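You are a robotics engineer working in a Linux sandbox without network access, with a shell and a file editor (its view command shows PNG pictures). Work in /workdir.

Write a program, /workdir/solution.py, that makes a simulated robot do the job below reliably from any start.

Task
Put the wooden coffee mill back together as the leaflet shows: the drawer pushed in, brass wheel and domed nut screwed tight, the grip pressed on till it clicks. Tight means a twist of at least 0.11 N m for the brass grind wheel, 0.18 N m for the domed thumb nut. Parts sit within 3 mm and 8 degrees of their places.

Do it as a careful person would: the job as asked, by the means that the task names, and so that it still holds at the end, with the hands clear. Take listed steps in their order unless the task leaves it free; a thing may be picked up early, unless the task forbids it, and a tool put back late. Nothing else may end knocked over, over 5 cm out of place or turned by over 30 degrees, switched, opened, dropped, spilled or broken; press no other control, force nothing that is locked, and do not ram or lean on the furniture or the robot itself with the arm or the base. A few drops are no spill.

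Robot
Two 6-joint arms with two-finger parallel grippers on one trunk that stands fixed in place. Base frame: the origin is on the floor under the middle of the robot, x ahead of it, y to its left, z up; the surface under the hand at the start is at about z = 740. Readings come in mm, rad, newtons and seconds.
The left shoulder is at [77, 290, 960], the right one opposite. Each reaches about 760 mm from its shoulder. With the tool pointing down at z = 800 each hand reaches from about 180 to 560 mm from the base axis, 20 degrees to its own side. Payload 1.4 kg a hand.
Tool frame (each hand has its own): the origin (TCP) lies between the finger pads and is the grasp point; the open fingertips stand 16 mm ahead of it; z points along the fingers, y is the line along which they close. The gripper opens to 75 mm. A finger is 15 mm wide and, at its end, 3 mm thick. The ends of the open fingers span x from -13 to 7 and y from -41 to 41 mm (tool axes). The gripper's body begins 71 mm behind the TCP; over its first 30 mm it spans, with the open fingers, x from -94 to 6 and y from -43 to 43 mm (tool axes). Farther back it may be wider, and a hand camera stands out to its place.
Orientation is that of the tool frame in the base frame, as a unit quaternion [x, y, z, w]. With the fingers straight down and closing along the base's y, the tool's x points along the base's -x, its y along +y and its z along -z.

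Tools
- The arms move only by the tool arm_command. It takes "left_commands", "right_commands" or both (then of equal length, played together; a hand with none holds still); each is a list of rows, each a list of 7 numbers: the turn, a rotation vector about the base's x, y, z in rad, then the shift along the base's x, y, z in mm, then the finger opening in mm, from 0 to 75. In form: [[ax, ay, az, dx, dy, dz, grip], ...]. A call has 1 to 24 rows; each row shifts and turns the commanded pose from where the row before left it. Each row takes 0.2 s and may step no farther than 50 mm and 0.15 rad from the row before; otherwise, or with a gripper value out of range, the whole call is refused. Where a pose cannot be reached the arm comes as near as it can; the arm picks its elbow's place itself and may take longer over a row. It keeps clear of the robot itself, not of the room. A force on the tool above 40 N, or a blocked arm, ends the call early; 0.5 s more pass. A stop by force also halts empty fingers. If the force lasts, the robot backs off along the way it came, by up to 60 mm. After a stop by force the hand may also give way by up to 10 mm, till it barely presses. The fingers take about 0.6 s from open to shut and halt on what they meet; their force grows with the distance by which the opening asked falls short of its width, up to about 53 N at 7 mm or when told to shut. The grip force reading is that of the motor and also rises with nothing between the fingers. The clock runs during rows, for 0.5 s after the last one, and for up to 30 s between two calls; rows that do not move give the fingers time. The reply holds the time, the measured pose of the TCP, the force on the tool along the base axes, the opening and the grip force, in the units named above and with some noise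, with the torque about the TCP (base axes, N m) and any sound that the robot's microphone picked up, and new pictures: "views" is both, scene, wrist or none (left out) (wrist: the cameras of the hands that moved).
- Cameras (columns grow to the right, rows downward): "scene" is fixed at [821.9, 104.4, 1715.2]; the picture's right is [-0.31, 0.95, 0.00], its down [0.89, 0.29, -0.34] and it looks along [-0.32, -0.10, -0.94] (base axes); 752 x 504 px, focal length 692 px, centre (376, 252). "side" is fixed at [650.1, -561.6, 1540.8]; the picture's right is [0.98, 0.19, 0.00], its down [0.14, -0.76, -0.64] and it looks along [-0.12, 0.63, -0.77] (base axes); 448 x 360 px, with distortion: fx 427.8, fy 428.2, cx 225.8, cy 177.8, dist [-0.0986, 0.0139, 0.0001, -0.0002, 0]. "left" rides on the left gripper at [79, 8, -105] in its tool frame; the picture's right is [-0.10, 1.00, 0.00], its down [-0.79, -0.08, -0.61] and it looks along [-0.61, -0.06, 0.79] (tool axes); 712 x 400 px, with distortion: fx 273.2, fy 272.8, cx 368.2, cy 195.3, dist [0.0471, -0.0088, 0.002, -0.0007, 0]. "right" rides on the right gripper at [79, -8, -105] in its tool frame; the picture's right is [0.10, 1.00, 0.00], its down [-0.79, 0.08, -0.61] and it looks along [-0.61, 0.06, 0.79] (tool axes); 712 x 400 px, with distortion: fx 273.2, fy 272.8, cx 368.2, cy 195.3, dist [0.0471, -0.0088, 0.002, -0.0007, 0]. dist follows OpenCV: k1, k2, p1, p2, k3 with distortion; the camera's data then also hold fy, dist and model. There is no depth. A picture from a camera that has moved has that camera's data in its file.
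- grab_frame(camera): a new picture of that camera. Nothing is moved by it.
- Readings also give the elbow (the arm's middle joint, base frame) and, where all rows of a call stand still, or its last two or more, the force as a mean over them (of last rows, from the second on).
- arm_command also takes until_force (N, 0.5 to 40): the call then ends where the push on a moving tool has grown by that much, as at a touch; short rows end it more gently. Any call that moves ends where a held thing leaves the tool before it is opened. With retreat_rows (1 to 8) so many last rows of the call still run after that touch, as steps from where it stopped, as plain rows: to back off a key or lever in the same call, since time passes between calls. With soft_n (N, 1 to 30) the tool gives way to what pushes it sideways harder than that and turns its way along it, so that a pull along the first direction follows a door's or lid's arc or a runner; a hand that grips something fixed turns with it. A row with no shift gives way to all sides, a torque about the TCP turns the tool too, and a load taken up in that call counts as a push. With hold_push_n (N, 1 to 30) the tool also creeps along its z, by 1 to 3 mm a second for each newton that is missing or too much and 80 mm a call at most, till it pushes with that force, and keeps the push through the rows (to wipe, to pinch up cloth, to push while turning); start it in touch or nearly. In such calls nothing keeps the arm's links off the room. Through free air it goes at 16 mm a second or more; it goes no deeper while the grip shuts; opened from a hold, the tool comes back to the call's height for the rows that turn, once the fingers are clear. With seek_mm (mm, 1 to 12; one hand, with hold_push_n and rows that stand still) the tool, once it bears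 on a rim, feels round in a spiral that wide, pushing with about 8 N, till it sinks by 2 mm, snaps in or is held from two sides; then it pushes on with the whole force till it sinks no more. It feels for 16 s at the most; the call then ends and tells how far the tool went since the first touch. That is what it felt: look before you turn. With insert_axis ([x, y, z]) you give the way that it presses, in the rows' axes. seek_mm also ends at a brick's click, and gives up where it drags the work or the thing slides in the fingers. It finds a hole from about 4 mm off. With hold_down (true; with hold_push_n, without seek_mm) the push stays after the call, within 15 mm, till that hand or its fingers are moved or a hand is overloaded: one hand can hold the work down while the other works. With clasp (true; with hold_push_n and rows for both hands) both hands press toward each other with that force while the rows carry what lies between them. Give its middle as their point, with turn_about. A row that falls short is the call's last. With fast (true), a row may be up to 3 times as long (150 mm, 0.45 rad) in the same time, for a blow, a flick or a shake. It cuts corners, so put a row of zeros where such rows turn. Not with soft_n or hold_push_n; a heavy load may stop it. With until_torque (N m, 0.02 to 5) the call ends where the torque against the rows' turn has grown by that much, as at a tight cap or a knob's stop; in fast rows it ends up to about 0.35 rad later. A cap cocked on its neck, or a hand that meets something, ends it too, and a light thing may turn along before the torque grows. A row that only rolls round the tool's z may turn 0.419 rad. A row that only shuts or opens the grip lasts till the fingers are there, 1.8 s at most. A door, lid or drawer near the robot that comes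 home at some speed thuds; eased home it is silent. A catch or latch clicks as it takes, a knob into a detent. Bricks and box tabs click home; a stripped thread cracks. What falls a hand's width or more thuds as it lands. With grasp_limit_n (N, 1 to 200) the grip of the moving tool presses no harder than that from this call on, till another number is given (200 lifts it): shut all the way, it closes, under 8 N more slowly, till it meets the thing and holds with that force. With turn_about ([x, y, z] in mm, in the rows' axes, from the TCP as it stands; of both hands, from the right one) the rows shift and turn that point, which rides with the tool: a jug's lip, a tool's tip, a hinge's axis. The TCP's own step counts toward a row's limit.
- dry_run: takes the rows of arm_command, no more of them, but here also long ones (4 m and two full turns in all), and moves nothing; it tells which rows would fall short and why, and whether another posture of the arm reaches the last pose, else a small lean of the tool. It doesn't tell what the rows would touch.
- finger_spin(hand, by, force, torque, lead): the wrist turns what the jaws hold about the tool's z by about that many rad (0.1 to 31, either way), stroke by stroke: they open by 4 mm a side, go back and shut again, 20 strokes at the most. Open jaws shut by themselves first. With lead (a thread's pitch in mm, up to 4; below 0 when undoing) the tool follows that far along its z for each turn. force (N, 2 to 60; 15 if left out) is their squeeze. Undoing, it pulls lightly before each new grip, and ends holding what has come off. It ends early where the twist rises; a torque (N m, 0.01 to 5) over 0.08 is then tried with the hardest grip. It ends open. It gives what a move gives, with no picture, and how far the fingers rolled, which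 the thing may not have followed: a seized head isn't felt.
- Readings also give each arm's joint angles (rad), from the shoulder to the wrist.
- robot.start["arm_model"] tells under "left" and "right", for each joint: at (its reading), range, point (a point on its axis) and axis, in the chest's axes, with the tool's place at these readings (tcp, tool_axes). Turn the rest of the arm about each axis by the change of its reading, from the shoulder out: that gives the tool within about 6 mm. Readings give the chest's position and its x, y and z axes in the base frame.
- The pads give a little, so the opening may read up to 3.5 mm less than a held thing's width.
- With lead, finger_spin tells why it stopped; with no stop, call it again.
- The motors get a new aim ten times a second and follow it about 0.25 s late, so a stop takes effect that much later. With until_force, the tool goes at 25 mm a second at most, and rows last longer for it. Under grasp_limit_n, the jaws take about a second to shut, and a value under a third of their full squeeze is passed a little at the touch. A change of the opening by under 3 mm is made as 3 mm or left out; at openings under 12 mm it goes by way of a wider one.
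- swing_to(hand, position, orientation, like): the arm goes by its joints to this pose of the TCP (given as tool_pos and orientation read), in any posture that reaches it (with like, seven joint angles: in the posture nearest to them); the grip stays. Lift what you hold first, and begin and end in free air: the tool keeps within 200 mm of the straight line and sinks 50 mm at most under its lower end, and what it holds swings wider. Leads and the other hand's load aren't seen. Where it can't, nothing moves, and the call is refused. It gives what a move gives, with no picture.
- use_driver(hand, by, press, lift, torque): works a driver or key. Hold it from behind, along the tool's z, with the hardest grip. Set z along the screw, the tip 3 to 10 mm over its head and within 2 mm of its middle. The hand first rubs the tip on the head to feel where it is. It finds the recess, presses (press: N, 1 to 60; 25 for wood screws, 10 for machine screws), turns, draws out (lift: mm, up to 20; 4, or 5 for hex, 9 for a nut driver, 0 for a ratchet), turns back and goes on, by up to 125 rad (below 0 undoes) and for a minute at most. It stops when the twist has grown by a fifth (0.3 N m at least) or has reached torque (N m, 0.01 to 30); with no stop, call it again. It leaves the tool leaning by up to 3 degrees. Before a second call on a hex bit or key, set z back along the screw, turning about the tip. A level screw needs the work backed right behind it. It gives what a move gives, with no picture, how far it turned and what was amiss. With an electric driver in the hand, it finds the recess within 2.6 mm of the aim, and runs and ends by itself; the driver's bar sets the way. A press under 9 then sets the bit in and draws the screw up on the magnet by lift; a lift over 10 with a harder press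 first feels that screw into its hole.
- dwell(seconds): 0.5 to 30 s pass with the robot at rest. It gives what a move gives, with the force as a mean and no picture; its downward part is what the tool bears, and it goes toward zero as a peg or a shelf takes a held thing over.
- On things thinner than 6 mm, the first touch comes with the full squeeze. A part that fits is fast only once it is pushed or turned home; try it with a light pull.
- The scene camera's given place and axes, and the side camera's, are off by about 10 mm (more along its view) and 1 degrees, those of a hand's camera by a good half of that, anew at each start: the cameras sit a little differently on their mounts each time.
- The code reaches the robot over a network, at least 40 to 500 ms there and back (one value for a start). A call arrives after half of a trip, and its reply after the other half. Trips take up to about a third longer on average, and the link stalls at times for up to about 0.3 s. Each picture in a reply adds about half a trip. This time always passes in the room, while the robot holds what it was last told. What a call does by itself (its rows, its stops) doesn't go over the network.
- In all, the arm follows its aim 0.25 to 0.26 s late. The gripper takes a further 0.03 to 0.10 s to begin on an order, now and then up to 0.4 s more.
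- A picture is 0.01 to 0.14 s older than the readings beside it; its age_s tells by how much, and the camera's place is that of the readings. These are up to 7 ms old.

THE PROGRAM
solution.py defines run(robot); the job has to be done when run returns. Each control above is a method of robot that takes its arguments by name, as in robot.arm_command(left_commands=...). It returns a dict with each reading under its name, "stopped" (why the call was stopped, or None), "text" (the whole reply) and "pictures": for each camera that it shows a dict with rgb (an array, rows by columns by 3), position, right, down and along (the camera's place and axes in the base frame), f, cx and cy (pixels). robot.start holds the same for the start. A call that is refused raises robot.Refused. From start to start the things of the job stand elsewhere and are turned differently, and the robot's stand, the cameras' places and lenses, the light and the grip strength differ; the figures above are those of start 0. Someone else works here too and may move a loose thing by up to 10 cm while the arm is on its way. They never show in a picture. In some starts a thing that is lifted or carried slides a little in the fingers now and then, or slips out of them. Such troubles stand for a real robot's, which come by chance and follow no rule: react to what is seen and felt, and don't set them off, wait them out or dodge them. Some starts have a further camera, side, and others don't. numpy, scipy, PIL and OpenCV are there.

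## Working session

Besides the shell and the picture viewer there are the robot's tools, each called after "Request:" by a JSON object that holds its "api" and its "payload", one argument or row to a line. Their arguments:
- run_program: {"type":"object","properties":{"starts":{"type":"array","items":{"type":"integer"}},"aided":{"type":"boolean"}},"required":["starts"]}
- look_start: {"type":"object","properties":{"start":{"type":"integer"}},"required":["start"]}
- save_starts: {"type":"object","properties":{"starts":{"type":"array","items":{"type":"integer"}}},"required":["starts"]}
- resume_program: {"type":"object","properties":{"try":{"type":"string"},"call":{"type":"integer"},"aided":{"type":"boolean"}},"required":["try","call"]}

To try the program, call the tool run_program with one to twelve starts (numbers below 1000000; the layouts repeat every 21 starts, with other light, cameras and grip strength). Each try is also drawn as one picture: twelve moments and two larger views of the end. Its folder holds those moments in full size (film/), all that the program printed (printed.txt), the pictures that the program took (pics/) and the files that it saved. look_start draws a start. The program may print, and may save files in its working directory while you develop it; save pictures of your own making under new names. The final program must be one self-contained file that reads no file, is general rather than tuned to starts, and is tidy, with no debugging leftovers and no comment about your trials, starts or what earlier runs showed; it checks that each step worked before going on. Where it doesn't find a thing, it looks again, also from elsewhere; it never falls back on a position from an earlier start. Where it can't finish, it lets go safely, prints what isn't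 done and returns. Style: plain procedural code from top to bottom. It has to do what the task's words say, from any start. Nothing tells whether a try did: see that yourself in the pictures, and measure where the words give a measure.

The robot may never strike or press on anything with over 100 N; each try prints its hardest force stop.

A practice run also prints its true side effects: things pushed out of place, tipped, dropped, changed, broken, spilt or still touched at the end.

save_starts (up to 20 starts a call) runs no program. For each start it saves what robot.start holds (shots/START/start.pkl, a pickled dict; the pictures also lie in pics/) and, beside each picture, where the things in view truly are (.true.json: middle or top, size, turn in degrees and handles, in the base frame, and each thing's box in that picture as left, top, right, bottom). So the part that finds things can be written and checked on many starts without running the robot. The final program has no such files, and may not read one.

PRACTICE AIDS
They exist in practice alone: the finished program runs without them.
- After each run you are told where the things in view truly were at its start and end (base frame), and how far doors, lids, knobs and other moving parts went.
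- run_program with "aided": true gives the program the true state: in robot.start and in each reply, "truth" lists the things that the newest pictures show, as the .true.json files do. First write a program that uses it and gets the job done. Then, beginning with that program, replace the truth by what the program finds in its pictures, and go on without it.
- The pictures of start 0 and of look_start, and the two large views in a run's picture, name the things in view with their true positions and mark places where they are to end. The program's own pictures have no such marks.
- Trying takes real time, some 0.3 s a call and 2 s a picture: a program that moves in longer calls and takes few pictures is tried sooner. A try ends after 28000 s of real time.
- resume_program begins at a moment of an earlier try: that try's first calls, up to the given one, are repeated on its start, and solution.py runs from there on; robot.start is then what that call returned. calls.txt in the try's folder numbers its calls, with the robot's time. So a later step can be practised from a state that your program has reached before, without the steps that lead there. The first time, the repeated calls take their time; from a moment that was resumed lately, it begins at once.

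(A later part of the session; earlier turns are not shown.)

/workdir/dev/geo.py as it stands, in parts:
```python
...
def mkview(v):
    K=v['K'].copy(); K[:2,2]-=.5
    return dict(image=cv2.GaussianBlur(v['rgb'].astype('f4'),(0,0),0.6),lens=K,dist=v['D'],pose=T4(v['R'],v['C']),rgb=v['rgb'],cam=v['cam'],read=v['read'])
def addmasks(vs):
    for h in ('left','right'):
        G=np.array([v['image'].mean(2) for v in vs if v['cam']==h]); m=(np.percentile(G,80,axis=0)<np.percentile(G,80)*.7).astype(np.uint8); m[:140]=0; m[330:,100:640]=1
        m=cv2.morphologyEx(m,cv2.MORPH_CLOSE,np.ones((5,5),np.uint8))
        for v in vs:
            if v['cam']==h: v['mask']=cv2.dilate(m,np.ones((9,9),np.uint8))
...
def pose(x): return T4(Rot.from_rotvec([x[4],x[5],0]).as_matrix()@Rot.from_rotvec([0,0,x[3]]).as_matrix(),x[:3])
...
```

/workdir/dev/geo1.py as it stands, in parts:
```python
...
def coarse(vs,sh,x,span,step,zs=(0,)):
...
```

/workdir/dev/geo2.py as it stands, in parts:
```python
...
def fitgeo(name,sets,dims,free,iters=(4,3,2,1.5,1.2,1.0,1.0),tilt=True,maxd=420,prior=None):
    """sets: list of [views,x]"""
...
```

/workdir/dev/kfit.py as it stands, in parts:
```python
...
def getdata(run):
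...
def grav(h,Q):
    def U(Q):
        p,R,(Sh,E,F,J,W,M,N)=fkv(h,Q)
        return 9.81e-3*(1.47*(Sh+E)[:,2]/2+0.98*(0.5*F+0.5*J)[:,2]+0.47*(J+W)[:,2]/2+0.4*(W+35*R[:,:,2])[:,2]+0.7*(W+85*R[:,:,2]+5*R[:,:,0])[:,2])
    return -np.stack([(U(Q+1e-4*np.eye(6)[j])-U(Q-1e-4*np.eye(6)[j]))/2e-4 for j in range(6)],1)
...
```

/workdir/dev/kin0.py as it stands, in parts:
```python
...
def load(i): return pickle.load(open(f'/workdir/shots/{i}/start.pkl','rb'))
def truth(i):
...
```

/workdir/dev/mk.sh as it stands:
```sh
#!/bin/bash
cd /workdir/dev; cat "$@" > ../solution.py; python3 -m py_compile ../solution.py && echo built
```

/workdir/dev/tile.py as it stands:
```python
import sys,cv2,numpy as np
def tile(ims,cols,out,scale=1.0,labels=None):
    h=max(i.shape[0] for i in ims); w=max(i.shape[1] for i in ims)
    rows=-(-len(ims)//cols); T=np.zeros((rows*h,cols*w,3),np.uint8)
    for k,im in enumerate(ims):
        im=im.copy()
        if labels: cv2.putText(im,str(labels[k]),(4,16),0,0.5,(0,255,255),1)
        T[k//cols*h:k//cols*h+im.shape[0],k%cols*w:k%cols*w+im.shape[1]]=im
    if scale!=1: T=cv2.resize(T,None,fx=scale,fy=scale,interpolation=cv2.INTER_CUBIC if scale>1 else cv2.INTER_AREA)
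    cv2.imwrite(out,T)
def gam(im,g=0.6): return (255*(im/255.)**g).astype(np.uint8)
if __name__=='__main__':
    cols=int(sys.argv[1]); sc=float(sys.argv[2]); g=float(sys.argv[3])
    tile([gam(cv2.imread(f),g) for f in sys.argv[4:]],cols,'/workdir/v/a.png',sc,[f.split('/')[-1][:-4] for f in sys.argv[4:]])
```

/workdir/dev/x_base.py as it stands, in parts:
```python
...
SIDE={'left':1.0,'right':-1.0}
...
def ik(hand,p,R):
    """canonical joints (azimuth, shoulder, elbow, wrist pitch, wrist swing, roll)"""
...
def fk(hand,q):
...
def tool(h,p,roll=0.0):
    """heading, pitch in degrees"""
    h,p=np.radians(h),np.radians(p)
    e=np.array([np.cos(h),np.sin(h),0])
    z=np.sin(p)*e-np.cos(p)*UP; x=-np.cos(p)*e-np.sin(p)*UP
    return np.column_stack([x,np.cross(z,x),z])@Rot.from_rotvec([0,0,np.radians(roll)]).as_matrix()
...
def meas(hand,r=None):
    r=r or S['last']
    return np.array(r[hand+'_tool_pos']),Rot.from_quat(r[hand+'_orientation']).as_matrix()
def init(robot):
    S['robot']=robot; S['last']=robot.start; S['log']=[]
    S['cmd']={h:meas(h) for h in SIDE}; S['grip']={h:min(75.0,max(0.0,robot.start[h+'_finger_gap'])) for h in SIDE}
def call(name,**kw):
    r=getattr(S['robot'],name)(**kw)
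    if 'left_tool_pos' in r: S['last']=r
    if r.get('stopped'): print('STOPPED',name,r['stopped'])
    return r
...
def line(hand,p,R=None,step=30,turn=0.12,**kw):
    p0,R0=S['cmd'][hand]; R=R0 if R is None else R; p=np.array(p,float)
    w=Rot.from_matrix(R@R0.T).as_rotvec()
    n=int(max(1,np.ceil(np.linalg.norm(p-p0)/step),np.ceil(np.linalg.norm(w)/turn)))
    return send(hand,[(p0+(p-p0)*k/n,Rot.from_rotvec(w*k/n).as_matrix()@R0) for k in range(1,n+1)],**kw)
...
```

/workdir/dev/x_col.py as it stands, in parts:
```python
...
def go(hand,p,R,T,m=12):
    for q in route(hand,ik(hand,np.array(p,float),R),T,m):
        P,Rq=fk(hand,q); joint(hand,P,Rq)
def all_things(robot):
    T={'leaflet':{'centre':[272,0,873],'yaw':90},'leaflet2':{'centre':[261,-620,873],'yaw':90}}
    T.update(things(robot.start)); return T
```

```bash
cd /workdir/dev; cat > g5.py <<'EOF'
from geo2 import *
V=pickle.load(open('views3.pkl','rb')); X=pickle.load(open('X3.pkl','rb')); M='table mill box'
VS={r:[mkview(v) for v in V[r]] for r in V}
for r in VS: addmasks(VS[r])
TR={r:kin0.truth(int(r.split('start')[1])) for r in V}
md=dict(b=63.9,bh=11.3,w=52,wh=75.8,t=57.8,th=82,ro=28.7,ri=26,rh=87.4,s=4.7,sh=151,u=2.6); msh=DEF[M][1](NS(**md))
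def tp(t): return np.r_[t['centre'][:2],740,np.radians(t['yaw']),0,0]
for r in V:
    s=[[VS[r],X[r][M]]]; fitgeo(M,s,dict(md),[],(3,2,1.5,1,1)); X[r][M]=s[0][1]
    for v in VS[r]: v['scr']=[(msh,pose(X[r][M]),M)]
    print(r,X[r][M][:3],np.degrees(X[r][M][3:]))
OV={'cone burr':dict(r1=10.7,r2=8.8,ri=5.2),'ring burr':dict(ri=16.4),'domed thumb nut':{},'brass grind wheel':dict(ri=5)}
for r in V:
    P=[];B=[]
    for name in ['cone burr','ring burr','white sleeve','brass grind wheel','red lock ring','green hopper','domed thumb nut']:
        dims={**DEF[name][0],**OV.get(name,{})}; sh=DEF[name][1](NS(**dims))
        x=tp(TR[r][name]); x[:3]+=X[r][M][:3]-tp(TR[r][M])[:3]
        x=coarse([v for v in VS[r] if np.linalg.norm(v['pose'][:3,3]-x[:3])<450],sh,x,5,1,range(-6,7))
        S=[[VS[r],x]]
        import io,contextlib
        with contextlib.redirect_stdout(io.StringIO()): fitgeo(name,S,dims,[],(2,1.5,1.2,1,1),tilt=False)
        P.append(S[0][1][:3]); B.append(tp(TR[r][name])[:3]); print('  ',name,P[-1],P[-1]-B[-1]-(X[r][M][:3]-tp(TR[r][M])[:3]))
    P=np.array(P); c=np.linalg.lstsq(np.c_[P[:,:2]-X[r][M][:2],np.ones(len(P))],P[:,2],rcond=None)[0]
    print(r,'plane tilt about x,y',np.degrees([c[1],-c[0]]),'z at mill',c[2],X[r][M][2])
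EOF
time python3 g5.py
```

```text
table mill box n 17740 med 0.22 {'b': 63.9, 'bh': 11.3, 'w': 52.0, 'wh': 75.8, 't': 57.8, 'th': 82.0, 'ro': 28.7, 'ri': 26.0, 'rh': 87.4, 's': 4.7, 'sh': 151.0, 'u': 2.6}
005_start3 [489.53 -11.54 740.03] [84.14 -0.2   0.83]
table mill box n 16493 med 0.25 {'b': 63.9, 'bh': 11.3, 'w': 52.0, 'wh': 75.8, 't': 57.8, 'th': 82.0, 'ro': 28.7, 'ri': 26.0, 'rh': 87.4, 's': 4.7, 'sh': 151.0, 'u': 2.6}
006_start7 [464.4   -1.08 738.51] [103.17  -0.26   0.77]
table mill box n 15843 med 0.26 {'b': 63.9, 'bh': 11.3, 'w': 52.0, 'wh': 75.8, 't': 57.8, 'th': 82.0, 'ro': 28.7, 'ri': 26.0, 'rh': 87.4, 's': 4.7, 'sh': 151.0, 'u': 2.6}
006_start1 [516.37 -16.4  737.32] [87.4  -0.21  0.95]
table mill box n 15352 med 0.24 {'b': 63.9, 'bh': 11.3, 'w': 52.0, 'wh': 75.8, 't': 57.8, 'th': 82.0, 'ro': 28.7, 'ri': 26.0, 'rh': 87.4, 's': 4.7, 'sh': 151.0, 'u': 2.6}
006_start8 [510.16 -11.52 732.38] [101.11  -0.28   1.  ]
   cone burr [599.11 -59.54 735.24] [ 1.57  1.99 -4.8 ]
   ring burr [ 464.36 -147.9   737.42] [ 1.83  0.63 -2.61]
   white sleeve [ 506.53 -212.54  737.03] [ 3.  1. -3.]
   brass grind wheel [393.43  94.11 739.01] [-0.1   0.65 -1.03]
   red lock ring [503.53 230.46 734.03] [-5. -5. -6.]
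   green hopper [ 431.7  -243.41  737.84] [ 2.16  0.13 -2.19]
   domed thumb nut [614.03  48.53 735.99] [ 0.5   2.06 -4.05]
005_start3 plane tilt about x,y [-0.21  0.77] z at mill 736.7095938415075 740.0349775615264
   cone burr [ 545.49 -121.86  734.71] [ 2.09  1.22 -3.8 ]
   ring burr [ 465.15 -125.67  735.72] [ 1.75  0.41 -2.79]
   white sleeve [ 580.68 -193.56  734.05] [ 3.28  1.52 -4.46]
   brass grind wheel [402.64 112.37 736.26] [-0.77  0.45 -2.24]
   red lock ring [396.76 164.29 735.6 ] [-1.64  1.37 -2.9 ]
   green hopper [ 430.33 -249.27  736.81] [ 2.92 -0.18 -1.7 ]
   domed thumb nut [616.34  55.92 733.89] [ 0.94  2.   -4.62]
006_start7 plane tilt about x,y [-0.12  0.71] z at mill 735.5118994050018 738.5053225441195
   cone burr [ 509.92 -150.71  734.42] [-0.45  0.68 -2.9 ]
   ring burr [ 430.85 -157.97  735.89] [ 0.48  0.43 -1.43]
   white sleeve [ 520.03 -220.37  734.46] [-0.34  0.03 -2.86]
   brass grind wheel [450.27  91.44 736.26] [-0.1  -0.17 -1.06]
   red lock ring [437.88 143.51 735.85] [-0.49 -0.1  -1.47]
   green hopper [ 429.8  -251.99  734.91] [ 0.43  1.4  -2.41]
   domed thumb nut [671.25 115.45 732.42] [-0.12 -0.15 -4.9 ]
006_start1 plane tilt about x,y [0.12 0.87] z at mill 734.6254093040194 737.3188152393229
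   cone burr [ 541.46 -143.12  728.97] [ 2.3  -0.61 -3.41]
   ring burr [ 442.14 -125.5   730.94] [ 1.98 -1.98 -1.44]
   white sleeve [ 564.16 -244.52  726.38] [-5. -5. -6.]
   brass grind wheel [430.18 142.42 730.41] [-2.98 -0.06 -1.97]
   red lock ring [497.16 215.48 730.38] [-5. -1. -2.]
   green hopper [ 475.2  -230.41  730.32] [ 4.04 -0.9  -2.07]
   domed thumb nut [663.39 159.38 726.53] [-1.77  2.9  -5.85]
006_start8 plane tilt about x,y [0.11 1.24] z at mill 729.3066192611097 732.3825728914316
numpy/_core/fromnumeric.py:3860: RuntimeWarning: Mean of empty slice.
  return _methods._mean(a, axis=axis, dtype=dtype,
numpy/_core/_methods.py:144: RuntimeWarning: invalid value encountered in scalar divide
  ret = ret.dtype.type(ret / rcount)

real	0m20.057s
user	0m22.731s
sys	0m2.469s
```

```bash
cd /workdir/dev; cat > g6.py <<'EOF'
from kfit import *
for run in ['005_start3','006_start7','006_start1','006_start8']:
    views,Q,Qc,C,R,H,out=getdata(run)
    for h in SIDE:
        k=out[h][0]; G=grav(h,Q[k]); lag=np.degrees(Qc[k]-Q[k]); d=np.sign(np.diff(Qc[k],axis=0)); big=np.abs(np.diff(Qc[k],axis=0))>0.03
        s=''
        for j in range(6):
            m=big[:,j]; A=np.c_[np.ones(25),G[1:,j],d[:,j]][m]; c=np.linalg.lstsq(A,lag[1:,j][m],rcond=1e-3)[0]; r=lag[1:,j][m]-A@c
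            s+='| %5.2f %5.2f f%5.2f r%4.2f '%(*c,np.median(np.abs(r)))
        print(run[-1],h[0],s)
print(G.mean(0),G.std(0)); print(lag[:12])
EOF
python3 g6.py; head -30 ../runs/005_start3/calls.txt | cut -c1-200
```

```text
3 l |  0.19  0.00 f 0.03 r0.07 | -7.60  0.78 f-0.15 r0.39 | -10.74  1.24 f 0.30 r0.69 |  3.90 -0.61 f 0.16 r0.36 | -0.11  0.18 f 0.24 r0.08 |  0.21 61.09 f 0.16 r0.13 
3 r | -0.06  0.00 f 0.11 r0.08 | -1.58  0.23 f-0.08 r0.54 | -3.86 -0.09 f 0.46 r0.50 |  3.88 -0.07 f 0.17 r0.25 |  0.09  0.33 f 0.23 r0.10 | -0.23 -3.47 f 0.11 r0.16 
7 l | -0.09  0.00 f 0.05 r0.09 | -4.69  0.49 f 0.10 r0.78 | -7.89  0.44 f 0.78 r0.97 |  5.08 -0.17 f 0.38 r0.37 |  0.34  0.01 f 0.21 r0.13 | -0.08  3.16 f 0.15 r0.12 
7 r | -0.02  0.00 f 0.08 r0.12 | -5.77  0.69 f 0.03 r0.38 | -22.64  3.14 f 1.06 r1.13 |  4.62 -1.04 f 0.23 r0.46 | -0.03  0.03 f 0.19 r0.05 | -0.08  1.41 f 0.19 r0.11 
1 l |  0.16  0.00 f 0.07 r0.11 | -7.79  0.79 f 0.27 r0.45 | -5.47  0.21 f 0.74 r1.19 |  4.46 -1.04 f-0.06 r0.55 | -0.18  0.53 f 0.27 r0.06 |  0.28 29.59 f 0.17 r0.08 
1 r | -0.08  0.00 f 0.08 r0.05 | -2.52  0.31 f 0.02 r0.58 | -8.94  0.86 f 0.59 r0.89 |  4.00 -0.46 f 0.35 r0.17 |  0.21  0.53 f 0.17 r0.11 | -0.19 -24.26 f 0.20 r0.13 
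8 l |  0.07  0.00 f 0.03 r0.06 | -7.77  0.80 f-0.21 r0.37 | -7.36  0.60 f 0.39 r1.14 |  3.85 -0.27 f 0.27 r0.17 | -0.08  0.05 f 0.19 r0.08 |  0.19 10.23 f 0.16 r0.17 
8 r |  0.01  0.00 f 0.04 r0.12 | -2.39  0.31 f-0.15 r0.51 | -4.59  0.07 f 0.42 r0.55 |  3.85 -0.21 f 0.13 r0.33 | -0.07  0.26 f 0.21 r0.10 | -0.10 -0.04 f 0.13 r0.16 
[ 0.    9.95  5.55  0.3  -0.31 -0.  ] [0.   1.53 0.25 0.3  0.14 0.  ]
[[-0.26  1.06 -4.24  3.42  0.03 -0.42]
 [-0.17  0.6  -3.77  3.32  0.13 -0.51]
 [-0.13  1.22 -4.7   3.64 -0.42 -0.25]
 [-0.26  0.35 -3.69  3.53  0.18 -0.13]
 [-0.18  0.69 -4.31  3.9  -0.14 -0.14]
 [ 0.11  0.79 -4.48  3.92 -0.49 -0.06]
 [-0.15  1.52 -5.52  3.9  -0.01  0.15]
 [-0.05  2.99 -8.    5.44 -0.18 -0.03]
 [ 0.08  2.77 -8.5   5.88 -0.01 -0.62]
 [ 0.    0.5  -4.3   3.85 -0.09 -0.34]
 [ 0.09  0.59 -4.04  2.94 -0.23 -0.23]
 [ 0.18  0.38 -4.24  3.35 -0.44  0.07]]
1 1.0 s arm_command
2 2.1 s arm_command
3 3.6 s arm_command
4 5.1 s arm_command
5 8.4 s arm_command
6 9.6 s dwell
7 9.7 s grab_frame
8 11.6 s arm_command
9 12.8 s dwell
10 12.9 s grab_frame
11 14.1 s arm_command
12 15.2 s dwell
13 15.4 s grab_frame
14 16.6 s arm_command
15 17.7 s dwell
16 17.9 s grab_frame
17 19.4 s arm_command
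18 20.6 s dwell
19 20.7 s grab_frame
20 22.3 s arm_command
21 23.4 s dwell
22 23.6 s grab_frame
23 25.0 s arm_command
24 26.1 s dwell
25 26.3 s grab_frame
26 27.5 s arm_command
27 28.6 s dwell
28 28.8 s grab_frame
29 30.2 s arm_command
30 31.4 s dwell
```

```bash
cd /workdir/dev; cat > e4.py <<'EOF'
def run(robot):
    import os
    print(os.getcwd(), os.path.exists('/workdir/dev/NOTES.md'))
    init(robot); T=all_things(robot)
    for h in SIDE: line(h,S['cmd'][h][0]+[10,0,55])
    for h in SIDE: go(h,[380,420*SIDE[h],1030],tool(0,10),T)
    h='left'
    go(h,[560,330,900],tool(-10,42),T); line(h,S['cmd'][h][0],grip=0)
    p0=S['cmd'][h][0].copy(); R0=S['cmd'][h][1].copy()
    for ax in range(3):
        out=[]
        for d in [1,2,3,4,5,6,5,4,3,2,1,0,-1,-2,-3,-2,-1,0]:
            line(h,p0+np.eye(3)[ax]*d); out.append(np.r_[d,meas(h)[0]-p0,np.degrees(Rot.from_matrix(meas(h)[1]@R0.T).as_rotvec()),S['last'][h+'_force']])
        print('axis',ax); print(np.array(out))
    out=[]
    for k in range(4):
        call('dwell',seconds=1); out.append(meas(h)[0]-p0)
    print(np.array(out))
    go(h,[580,345,790],tool(0,42),T,5); p0=S['cmd'][h][0].copy(); R0=S['cmd'][h][1].copy(); out=[]
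    for d in range(0,70,3):
        r=line(h,p0-[0,0,d]); out.append(np.r_[d,meas(h)[0],np.degrees(Rot.from_matrix(meas(h)[1]@R0.T).as_rotvec()),r[h+'_force'],r[h+'_torque']])
        if r['stopped'] or r[h+'_force'][2]>28: break
    for d in range(d,0,-4):
        r=line(h,p0-[0,0,d]); out.append(np.r_[d,meas(h)[0],np.degrees(Rot.from_matrix(meas(h)[1]@R0.T).as_rotvec()),r[h+'_force'],r[h+'_torque']])
    print(np.array(out))
EOF
./mk.sh x_base.py x_col.py e4.py
```

```text
built
```

Request:
{"api": "run_program", "payload": {
  "starts": [3],
  "aided": true
}}

```text
start 3: the program ran to its end; ended at 94 s after 101 calls; force stops 0; side effects: none; picture: runs/007_start3/film.png
truly, at the start (base frame, mm): table mill box middle [500.0, -14.0, 835.0], turned 84.0 degrees; cone burr middle [608.0, -64.0, 753.0], turned 64.0 degrees; ring burr middle [473.0, -151.0, 750.0], turned 81.0 degrees; white sleeve middle [514.0, -216.0, 751.0], turned 65.0 degrees; green hopper middle [440.0, -246.0, 764.0], turned 99.0 degrees; red lock ring middle [519.0, 233.0, 744.0], turned 82.0 degrees; black crank middle [564.0, 133.0, 751.0], turned 102.0 degrees; grounds tray middle [743.0, -79.0, 759.0], turned 8.0 degrees; brass grind wheel middle [404.0, 91.0, 746.0], turned 96.0 degrees; domed thumb nut middle [624.0, 44.0, 751.0], turned 70.0 degrees; wooden crank grip middle [502.0, 105.0, 759.0], turned 50.0 degrees; leaflet middle [261.0, -620.0, 873.0], turned 90.0 degrees; blue clock rim middle [490.0, -415.0, 749.0], turned 90.0 degrees; tide clock case middle [515.0, -620.0, 760.0], turned 90.0 degrees; deck board middle [380.0, 730.0, 747.0], turned 180.0 degrees
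truly, at the end (base frame, mm): table mill box middle [500.0, -14.0, 835.0], turned 84.0 degrees; cone burr middle [608.0, -64.0, 753.0], turned 64.0 degrees; ring burr middle [473.0, -151.0, 750.0], turned 81.0 degrees; white sleeve middle [514.0, -216.0, 751.0], turned 65.0 degrees; green hopper middle [440.0, -246.0, 764.0], turned 99.0 degrees; red lock ring middle [519.0, 233.0, 744.0], turned 82.0 degrees; black crank middle [564.0, 133.0, 751.0], turned 102.0 degrees; grounds tray middle [743.0, -79.0, 759.0], turned 8.0 degrees; brass grind wheel middle [404.0, 91.0, 746.0], turned 96.0 degrees; domed thumb nut middle [624.0, 44.0, 751.0], turned 70.0 degrees; wooden crank grip middle [502.0, 105.0, 759.0], turned 50.0 degrees; blue clock rim middle [490.0, -415.0, 749.0], turned 90.0 degrees; leaflet middle [261.0, -620.0, 873.0], turned 90.0 degrees; tide clock case middle [515.0, -620.0, 760.0], turned 90.0 degrees; clock cell middle [644.0, -485.0, 755.0], turned 90.0 degrees; red clock hand middle [633.0, -393.0, 746.0], turned 160.0 degrees
0.45   0.19 -10.    -1.6   12.5   -0.01   0.15   0.02]
 [ 30.   577.8  344.8  767.2    0.17  -0.45   0.19  -9.8   -0.4   13.     0.04   0.16  -0.02]
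 [ 33.   577.9  343.6  766.6    0.28  -0.45   0.23 -10.6   -0.4   14.5    0.01   0.2   -0.06]
 [ 36.   577.7  344.6  766.7    0.28  -0.45   0.23 -12.4   -0.2   16.3   -0.03   0.15  -0.01]
 [ 39.   577.9  343.7  766.2    0.21  -0.45   0.08 -13.3   -0.9   18.1   -0.01   0.17  -0.02]
 [ 42.   577.9  344.2  765.9    0.28  -0.45   0.23 -15.6   -0.6   20.8   -0.01   0.23  -0.01]
 [ 45.   577.8  344.4  765.5    0.17  -0.31   0.19 -15.7   -0.5   21.9   -0.04   0.22  -0.04]
 [ 48.   577.8  344.4  765.     0.17  -0.2    0.19 -17.3   -0.9   23.4    0.01   0.28  -0.02]
 [ 51.   577.7  346.1  764.6   -0.04  -0.2    0.11 -18.2   -1.5   24.     0.02   0.27   0.01]
 [ 54.   578.1  344.6  764.2   -0.36   0.06  -0.02 -19.9   -1.    27.3    0.     0.31   0.01]
 [ 57.   578.1  344.7  763.9   -0.47   0.06  -0.06 -20.2   -1.1   27.8   -0.01   0.28   0.03]
 [ 60.   578.2  344.1  763.4   -0.53   0.06  -0.21 -21.1   -1.2   29.1    0.01   0.32  -0.04]
 [ 60.   578.1  344.1  763.4   -0.53   0.06  -0.21 -21.3   -2.2   30.1   -0.03   0.32  -0.02]
 [ 56.   578.1  344.3  763.9   -0.58   0.06  -0.1  -19.8   -1.7   27.8   -0.03   0.3    0.01]
 [ 52.   578.2  344.5  764.3   -0.58   0.06  -0.1  -17.6   -1.2   26.5   -0.04   0.31   0.  ]
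 [ 48.   578.2  344.4  764.8   -0.58   0.06  -0.1  -16.    -1.3   22.3   -0.02   0.28  -0.01]
 [ 44.   578.3  344.3  765.3   -0.58   0.06  -0.1  -13.5   -0.1   20.5    0.01   0.25  -0.03]
 [ 40.   578.1  344.   765.9   -0.58  -0.09  -0.1  -13.2   -0.6   18.    -0.01   0.2   -0.04]
 [ 36.   578.   343.8  766.5   -0.53  -0.2   -0.21  -9.9   -1.    16.3    0.01   0.21  -0.01]
 [ 32.   578.   344.2  767.    -0.47  -0.2   -0.06  -7.9    0.    13.1    0.01   0.19  -0.02]
 [ 28.   578.2  343.9  767.4   -0.53  -0.2   -0.21  -7.4   -0.5   11.5   -0.01   0.15   0.02]
 [ 24.   578.2  344.   767.9   -0.47  -0.2   -0.06  -7.4    0.     9.9   -0.02   0.14   0.02]
 [ 20.   578.2  344.3  768.4   -0.47  -0.2   -0.06  -4.8   -0.4    8.3    0.     0.09   0.01]
 [ 16.   578.2  344.7  768.8   -0.47  -0.2   -0.06  -3.8   -0.7    6.6   -0.02   0.1    0.05]
 [ 12.   578.6  344.2  769.3   -0.36  -0.2   -0.02  -2.4    0.4    5.    -0.01   0.08   0.04]
 [  8.   578.6  344.2  769.8   -0.36  -0.2   -0.02  -0.6    0.4    2.1   -0.03   0.05   0.  ]
 [  4.   578.5  344.7  770.4   -0.26  -0.2    0.02   0.9    0.1    0.     0.01   0.     0.03]]
```

```bash
cd /workdir; head -75 runs/007_start3/printed.txt
```

```text
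/workdir/runs/007_start3 True
axis 0
[[  1.    -2.1    1.4  -12.1    0.08  -0.37   0.09  -0.6   -0.6   -0.2 ]
 [  2.    -2.     1.2  -13.4    0.09  -0.27   0.09   0.    -0.2    0.1 ]
 [  3.    -0.5    1.1  -13.3    0.13  -0.38  -0.02  -2.5   -0.6   -1.  ]
 [  4.    -0.5    1.1  -13.6    0.08  -0.37   0.09  -0.8    0.    -0.8 ]
 [  5.     1.8    1.4  -13.2    0.08  -0.37   0.09  -2.1   -0.3   -0.3 ]
 [  6.     3.9    1.5  -12.3    0.18  -0.53   0.13  -0.4   -0.3   -0.4 ]
 [  5.     3.9    1.6  -12.2    0.18  -0.53   0.13   0.2    0.2    0.  ]
 [  4.     2.5    0.3  -13.6    0.13  -0.38  -0.02   0.1    0.5    1.  ]
 [  3.     0.9    0.2  -15.3    0.12  -0.01   0.09   0.7    0.4   -1.  ]
 [  2.    -0.2    0.5  -16.5    0.13   0.1    0.09   0.5   -0.3   -0.5 ]
 [  1.    -1.3    0.7  -15.8   -0.02   0.11   0.15   0.8   -0.1    0.5 ]
 [  0.    -2.7   -0.3  -15.8    0.02   0.11   0.04   1.9    0.7    0.2 ]
 [ -1.    -4.1    0.2  -16.9    0.03   0.25   0.05   1.3    0.1    0.7 ]
 [ -2.    -4.1    0.2  -17.     0.03   0.25   0.05   0.9    0.     0.2 ]
 [ -3.    -5.8    0.2  -17.5    0.03   0.25   0.05   1.2    0.1   -0.1 ]
 [ -2.    -5.8   -0.5  -17.5    0.03   0.25   0.05   0.4    0.4   -0.8 ]
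 [ -1.    -4.8    0.4  -16.8    0.02   0.11   0.04  -0.5    0.    -0.5 ]
 [  0.    -3.3    0.3  -15.     0.11  -0.12   0.09  -1.1    0.    -0.8 ]]
axis 1
[[  1.    -3.2    0.3  -14.9   -0.01  -0.26   0.05  -0.7    0.2   -0.2 ]
 [  2.    -3.1    1.5  -14.4    0.06  -0.22   0.2   -0.3   -1.    -0.1 ]
 [  3.    -2.7    1.8  -13.9    0.06  -0.22   0.2   -0.2   -0.3    0.  ]
 [  4.    -3.     3.3  -13.9    0.04  -0.37   0.2   -0.1   -0.3   -0.4 ]
 [  5.    -2.5    3.5  -13.9    0.04  -0.37   0.2   -0.4    0.4    0.  ]
 [  6.    -2.2    5.   -13.9    0.04  -0.37   0.2   -0.5    0.8   -0.1 ]
 [  5.    -2.2    3.8  -13.8    0.15  -0.38   0.24  -1.3   -0.6    0.  ]
 [  4.    -2.2    3.4  -13.9    0.14  -0.48   0.24   0.3    0.7    1.1 ]
 [  3.    -2.1    2.9  -13.7    0.2   -0.27   0.13   0.1   -0.1   -0.5 ]
 [  2.    -2.1    2.6  -13.7    0.2   -0.27   0.13   0.4    0.2    0.5 ]
 [  1.    -2.     0.9  -13.3    0.09  -0.27   0.09  -0.3    0.2   -0.5 ]
 [  0.    -2.     0.8  -13.4    0.14  -0.27  -0.02  -0.7    1.     0.9 ]
 [ -1.    -2.3   -1.3  -14.1    0.09  -0.27   0.09   0.2    1.1   -0.9 ]
 [ -2.    -2.4   -2.4  -14.1    0.09  -0.27   0.09  -0.8   -0.7   -0.9 ]
 [ -3.    -2.4   -2.6  -14.1    0.09  -0.27   0.09  -0.3   -0.3    0.4 ]
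 [ -2.    -2.4   -2.3  -14.1    0.09  -0.27   0.09   0.4    0.2   -0.1 ]
 [ -1.    -2.4   -1.6  -14.4    0.1   -0.22   0.1    0.     0.2    0.4 ]
 [  0.    -2.4   -0.9  -14.4    0.1   -0.22   0.1   -0.1    0.     0.8 ]]
axis 2
[[  1.    -2.7   -0.7  -14.3    0.17  -0.12   0.24   0.2   -0.5    0.6 ]
 [  2.    -2.7   -0.6  -14.5    0.17  -0.12   0.24   0.7   -0.3   -0.4 ]
 [  3.    -3.2   -0.7  -14.5    0.08  -0.01   0.2    0.3   -0.6   -0.8 ]
 [  4.    -3.    -0.4  -13.8    0.08  -0.01   0.2    0.9    0.6   -0.7 ]
 [  5.    -2.6   -0.8  -12.5    0.08  -0.01   0.2    0.4    0.5   -0.4 ]
 [  6.    -3.1   -1.   -12.     0.08  -0.01   0.2   -1.    -0.8   -0.9 ]
 [  5.    -3.    -1.3  -12.1    0.08  -0.01   0.2   -0.6   -1.    -0.4 ]
 [  4.    -3.    -0.7  -12.2    0.08  -0.01   0.2   -0.8    0.4   -0.2 ]
 [  3.    -2.9   -0.5  -12.2    0.08  -0.01   0.2    0.5    0.7   -0.2 ]
 [  2.    -2.3   -0.8  -12.     0.07  -0.11   0.2    0.1    0.4   -0.5 ]
 [  1.    -2.1   -0.3  -11.8    0.16  -0.23   0.24   0.     0.    -0.4 ]
 [  0.    -1.4   -0.5  -11.9    0.08  -0.37   0.09   0.1    0.2   -0.3 ]
 [ -1.    -1.7   -0.6  -12.7    0.08  -0.37   0.09  -0.3   -0.9    0.4 ]
 [ -2.    -2.4   -0.7  -14.3    0.08  -0.37   0.09   0.5   -0.6    0.5 ]
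 [ -3.    -2.4   -0.7  -14.3    0.08  -0.37   0.09   0.4   -0.3    0.5 ]
 [ -2.    -2.4   -0.7  -14.3    0.08  -0.37   0.09   0.3    0.1   -0.6 ]
 [ -1.    -2.6   -0.2  -14.     0.09  -0.27   0.09   0.1    0.2   -0.4 ]
 [  0.    -2.6   -0.8  -14.2    0.09  -0.27   0.09  -0.1    0.4    0.  ]]
[[ -2.6  -0.8 -14.3]
 [ -2.6  -0.8 -14.3]
 [ -2.6  -0.8 -14.2]
 [ -2.5  -0.8 -14.2]]
[[  0.   578.2  343.9  779.3    0.32  -0.56   0.12  -0.1    0.5    0.4    0.01  -0.02  -0.03]
 [  3.   577.3  344.4  774.7    0.21  -0.31   0.08  -0.3   -0.2    0.2    0.04  -0.04  -0.01]
 [  6.   577.1  344.4  771.4    0.17  -0.2    0.19   0.3   -0.2   -0.4    0.01   0.02   0.01]
 [  9.   577.9  345.9  769.6    0.17  -0.45   0.19  -2.2   -0.9    0.8   -0.02  -0.02   0.04]
 [ 12.   578.1  344.3  769.5    0.32  -0.45   0.12  -2.6    0.     2.9   -0.02   0.02  -0.01]
 [ 15.   578.1  344.5  769.1    0.32  -0.45   0.12  -3.2   -0.6    3.7    0.01   0.04   0.  ]
 [ 18.   577.9  344.4  768.6    0.32  -0.45   0.12  -5.7   -0.2    6.5   -0.01   0.06  -0.01]
 [ 21.   577.8  344.5  768.3    0.17  -0.45   0.19  -6.1    0.     7.1   -0.02   0.05  -0.04]
 [ 24.   577.8  344.9  767.8    0.17  -0.45   0.19  -6.6   -0.1    9.9    0.     0.11  -0.02]
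 [ 27.   577.7  345.4  767.3    0.17  -0.45   0.19 -10.    -1.6   12.5   -0.01   0.15   0.02]
 [ 30.   577.8  344.8  767.2    0.17  -0.45   0.19  -9.8   -0.4   13.     0.04   0.16  -0.02]
 [ 33.   577.9  343.6  766.6    0.28  -0.45   0.23 -10.6   -0.4   14.5    0.01   0.2   -0.06]
 [ 36.   577.7  344.6  766.7    0.28  -0.45   0.23 -12.4   -0.2   16.3   -0.03   0.15  -0.01]
```

```bash
cd /workdir/dev; cat > g7.py <<'EOF'
from x_base import *
exec(open('x_col.py').read())
import re
L=open('../runs/007_start3/printed.txt').read().split('\n')
rows=[np.array(re.findall(r'-?\d+\.?\d*',l),float) for l in L]; D=np.array([r for r in rows if len(r)==13])
h='left'; R0=tool(0,42)
for r in D[::2]:
    qc=ik(h,np.array([580,345,790-r[0]]),R0); R=Rot.from_rotvec(np.radians(r[4:7])).as_matrix()@R0; q=ik(h,r[1:4],R)
    J=np.zeros((6,6))
    for j in range(6):
        p1,R1=fk(h,q+1e-5*np.eye(6)[j]); J[:3,j]=(p1-r[1:4])/1e-5/1000; J[3:,j]=Rot.from_matrix(R1@R.T).as_rotvec()/1e-5
    tau=-J.T@r[7:13]
    print(r[0],'q',np.degrees(q[1:4]),'dq',np.degrees(qc-q),'tau',tau)
EOF
python3 g7.py
```

```text
0.0 q [ 43.18 101.84  -7.47] dq [ 0.23 -1.   -1.63  3.22 -0.43  0.08] tau [-0.23  0.21  0.13  0.06 -0.07 -0.05]
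6.0 q [ 44.26 101.88  -8.21] dq [ 0.12 -1.25 -1.5   2.97 -0.32  0.13] tau [ 0.11 -0.17 -0.04 -0.01  0.02  0.01]
12.0 q [ 44.63 101.9   -8.87] dq [ 0.18 -0.78 -1.37  2.63 -0.41  0.04] tau [-0.11  0.94 -0.09 -0.18  0.    0.01]
18.0 q [ 44.73 101.98  -9.04] dq [ 0.17 -0.02 -1.32  1.82 -0.39  0.03] tau [-0.14  2.1  -0.18 -0.4   0.01  0.01]
24.0 q [ 44.84 101.99  -9.16] dq [ 0.06  0.74 -1.25  0.98 -0.26  0.1 ] tau [-0.22  3.57  0.5  -0.19 -0.   -0.01]
30.0 q [ 44.93 102.    -9.26] dq [ 0.07  1.54 -1.2   0.13 -0.27  0.11] tau [-0.21  4.45  0.2  -0.5  -0.01 -0.03]
36.0 q [ 44.98 102.06  -9.38] dq [ 0.14  2.4  -1.23 -0.68 -0.42  0.12] tau [-0.44  5.6   0.25 -0.6  -0.01  0.02]
42.0 q [ 45.13 102.02  -9.48] dq [ 0.2   3.17 -1.19 -1.49 -0.46  0.16] tau [-0.37  7.14  0.35 -0.77  0.02  0.02]
48.0 q [ 45.31 101.75  -9.14] dq [ 0.13  3.92 -0.96 -2.74 -0.33  0.14] tau [-0.28  8.04  0.44 -0.87  0.06  0.01]
54.0 q [ 45.57 101.27  -8.61] dq [-0.1   4.61 -0.55 -4.14  0.34  0.15] tau [-0.38  9.44  0.62 -0.98  0.1   0.06]
60.0 q [ 45.71 101.24  -8.69] dq [-0.13  5.43 -0.61 -4.93  0.61  0.1 ] tau [-0.27 10.08  0.69 -1.02  0.18  0.03]
56.0 q [ 45.62 101.26  -8.63] dq [-0.15  4.88 -0.56 -4.42  0.59  0.19] tau [-0.01  9.7   0.78 -0.91  0.27  0.12]
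48.0 q [ 45.51 101.21  -8.47] dq [-0.16  3.72 -0.42 -3.41  0.6   0.19] tau [-0.03  7.74  0.57 -0.79  0.21  0.08]
40.0 q [ 45.29 101.42  -8.61] dq [-0.12  2.7  -0.59 -2.06  0.58  0.23] tau [-0.23  6.24  0.41 -0.65  0.11  0.01]
32.0 q [ 45.08 101.58  -8.68] dq [-0.1   1.69 -0.77 -0.76  0.47  0.21] tau [-0.33  4.84  0.93 -0.14 -0.   -0.02]
24.0 q [ 44.97 101.51  -8.51] dq [-0.07  0.61 -0.77  0.33  0.45  0.23] tau [-0.35  3.39  0.17 -0.4  -0.02  0.03]
16.0 q [ 44.85 101.48  -8.34] dq [-0.16 -0.43 -0.86  1.45  0.51  0.16] tau [ 0.14  2.46  0.51 -0.06  0.1   0.08]
8.0 q [ 44.75 101.37  -8.15] dq [-0.05 -1.47 -0.93  2.57  0.33  0.2 ] tau [-0.23  0.89  0.4   0.1  -0.04  0.  ]
```

```bash
cd /workdir/dev; cat > g8.py <<'EOF'
import pickle,cv2,numpy as np
from tile import *
L=pickle.load(open('/workdir/runs/006_start1/log.pkl','rb'))
ims=[gam(v['pic']['rgb'][...,::-1],0.55) for v in L if v['tag'] in('open75','open30','open0') and v['cam']=='left'][:3]
ims+=[gam(v['pic']['rgb'][...,::-1],0.55) for v in L if v['tag'] in('open45',) and v['cam']=='right']
tile(ims,2,'/workdir/v/a.png')
print([(v['tag'],v['read'][v['cam']+'_finger_gap']) for v in L if 'open' in v['tag']])
EOF
python3 g8.py
```

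```text
[('open75', 75.0), ('open60', 60.0), ('open45', 45.0), ('open30', 30.0), ('open15', 15.0), ('open0', 0.0), ('open75', 74.7), ('open75', 75.0), ('open60', 60.0), ('open45', 45.0), ('open30', 30.0), ('open15', 15.0), ('open0', 0.0), ('open75', 75.0)]
```

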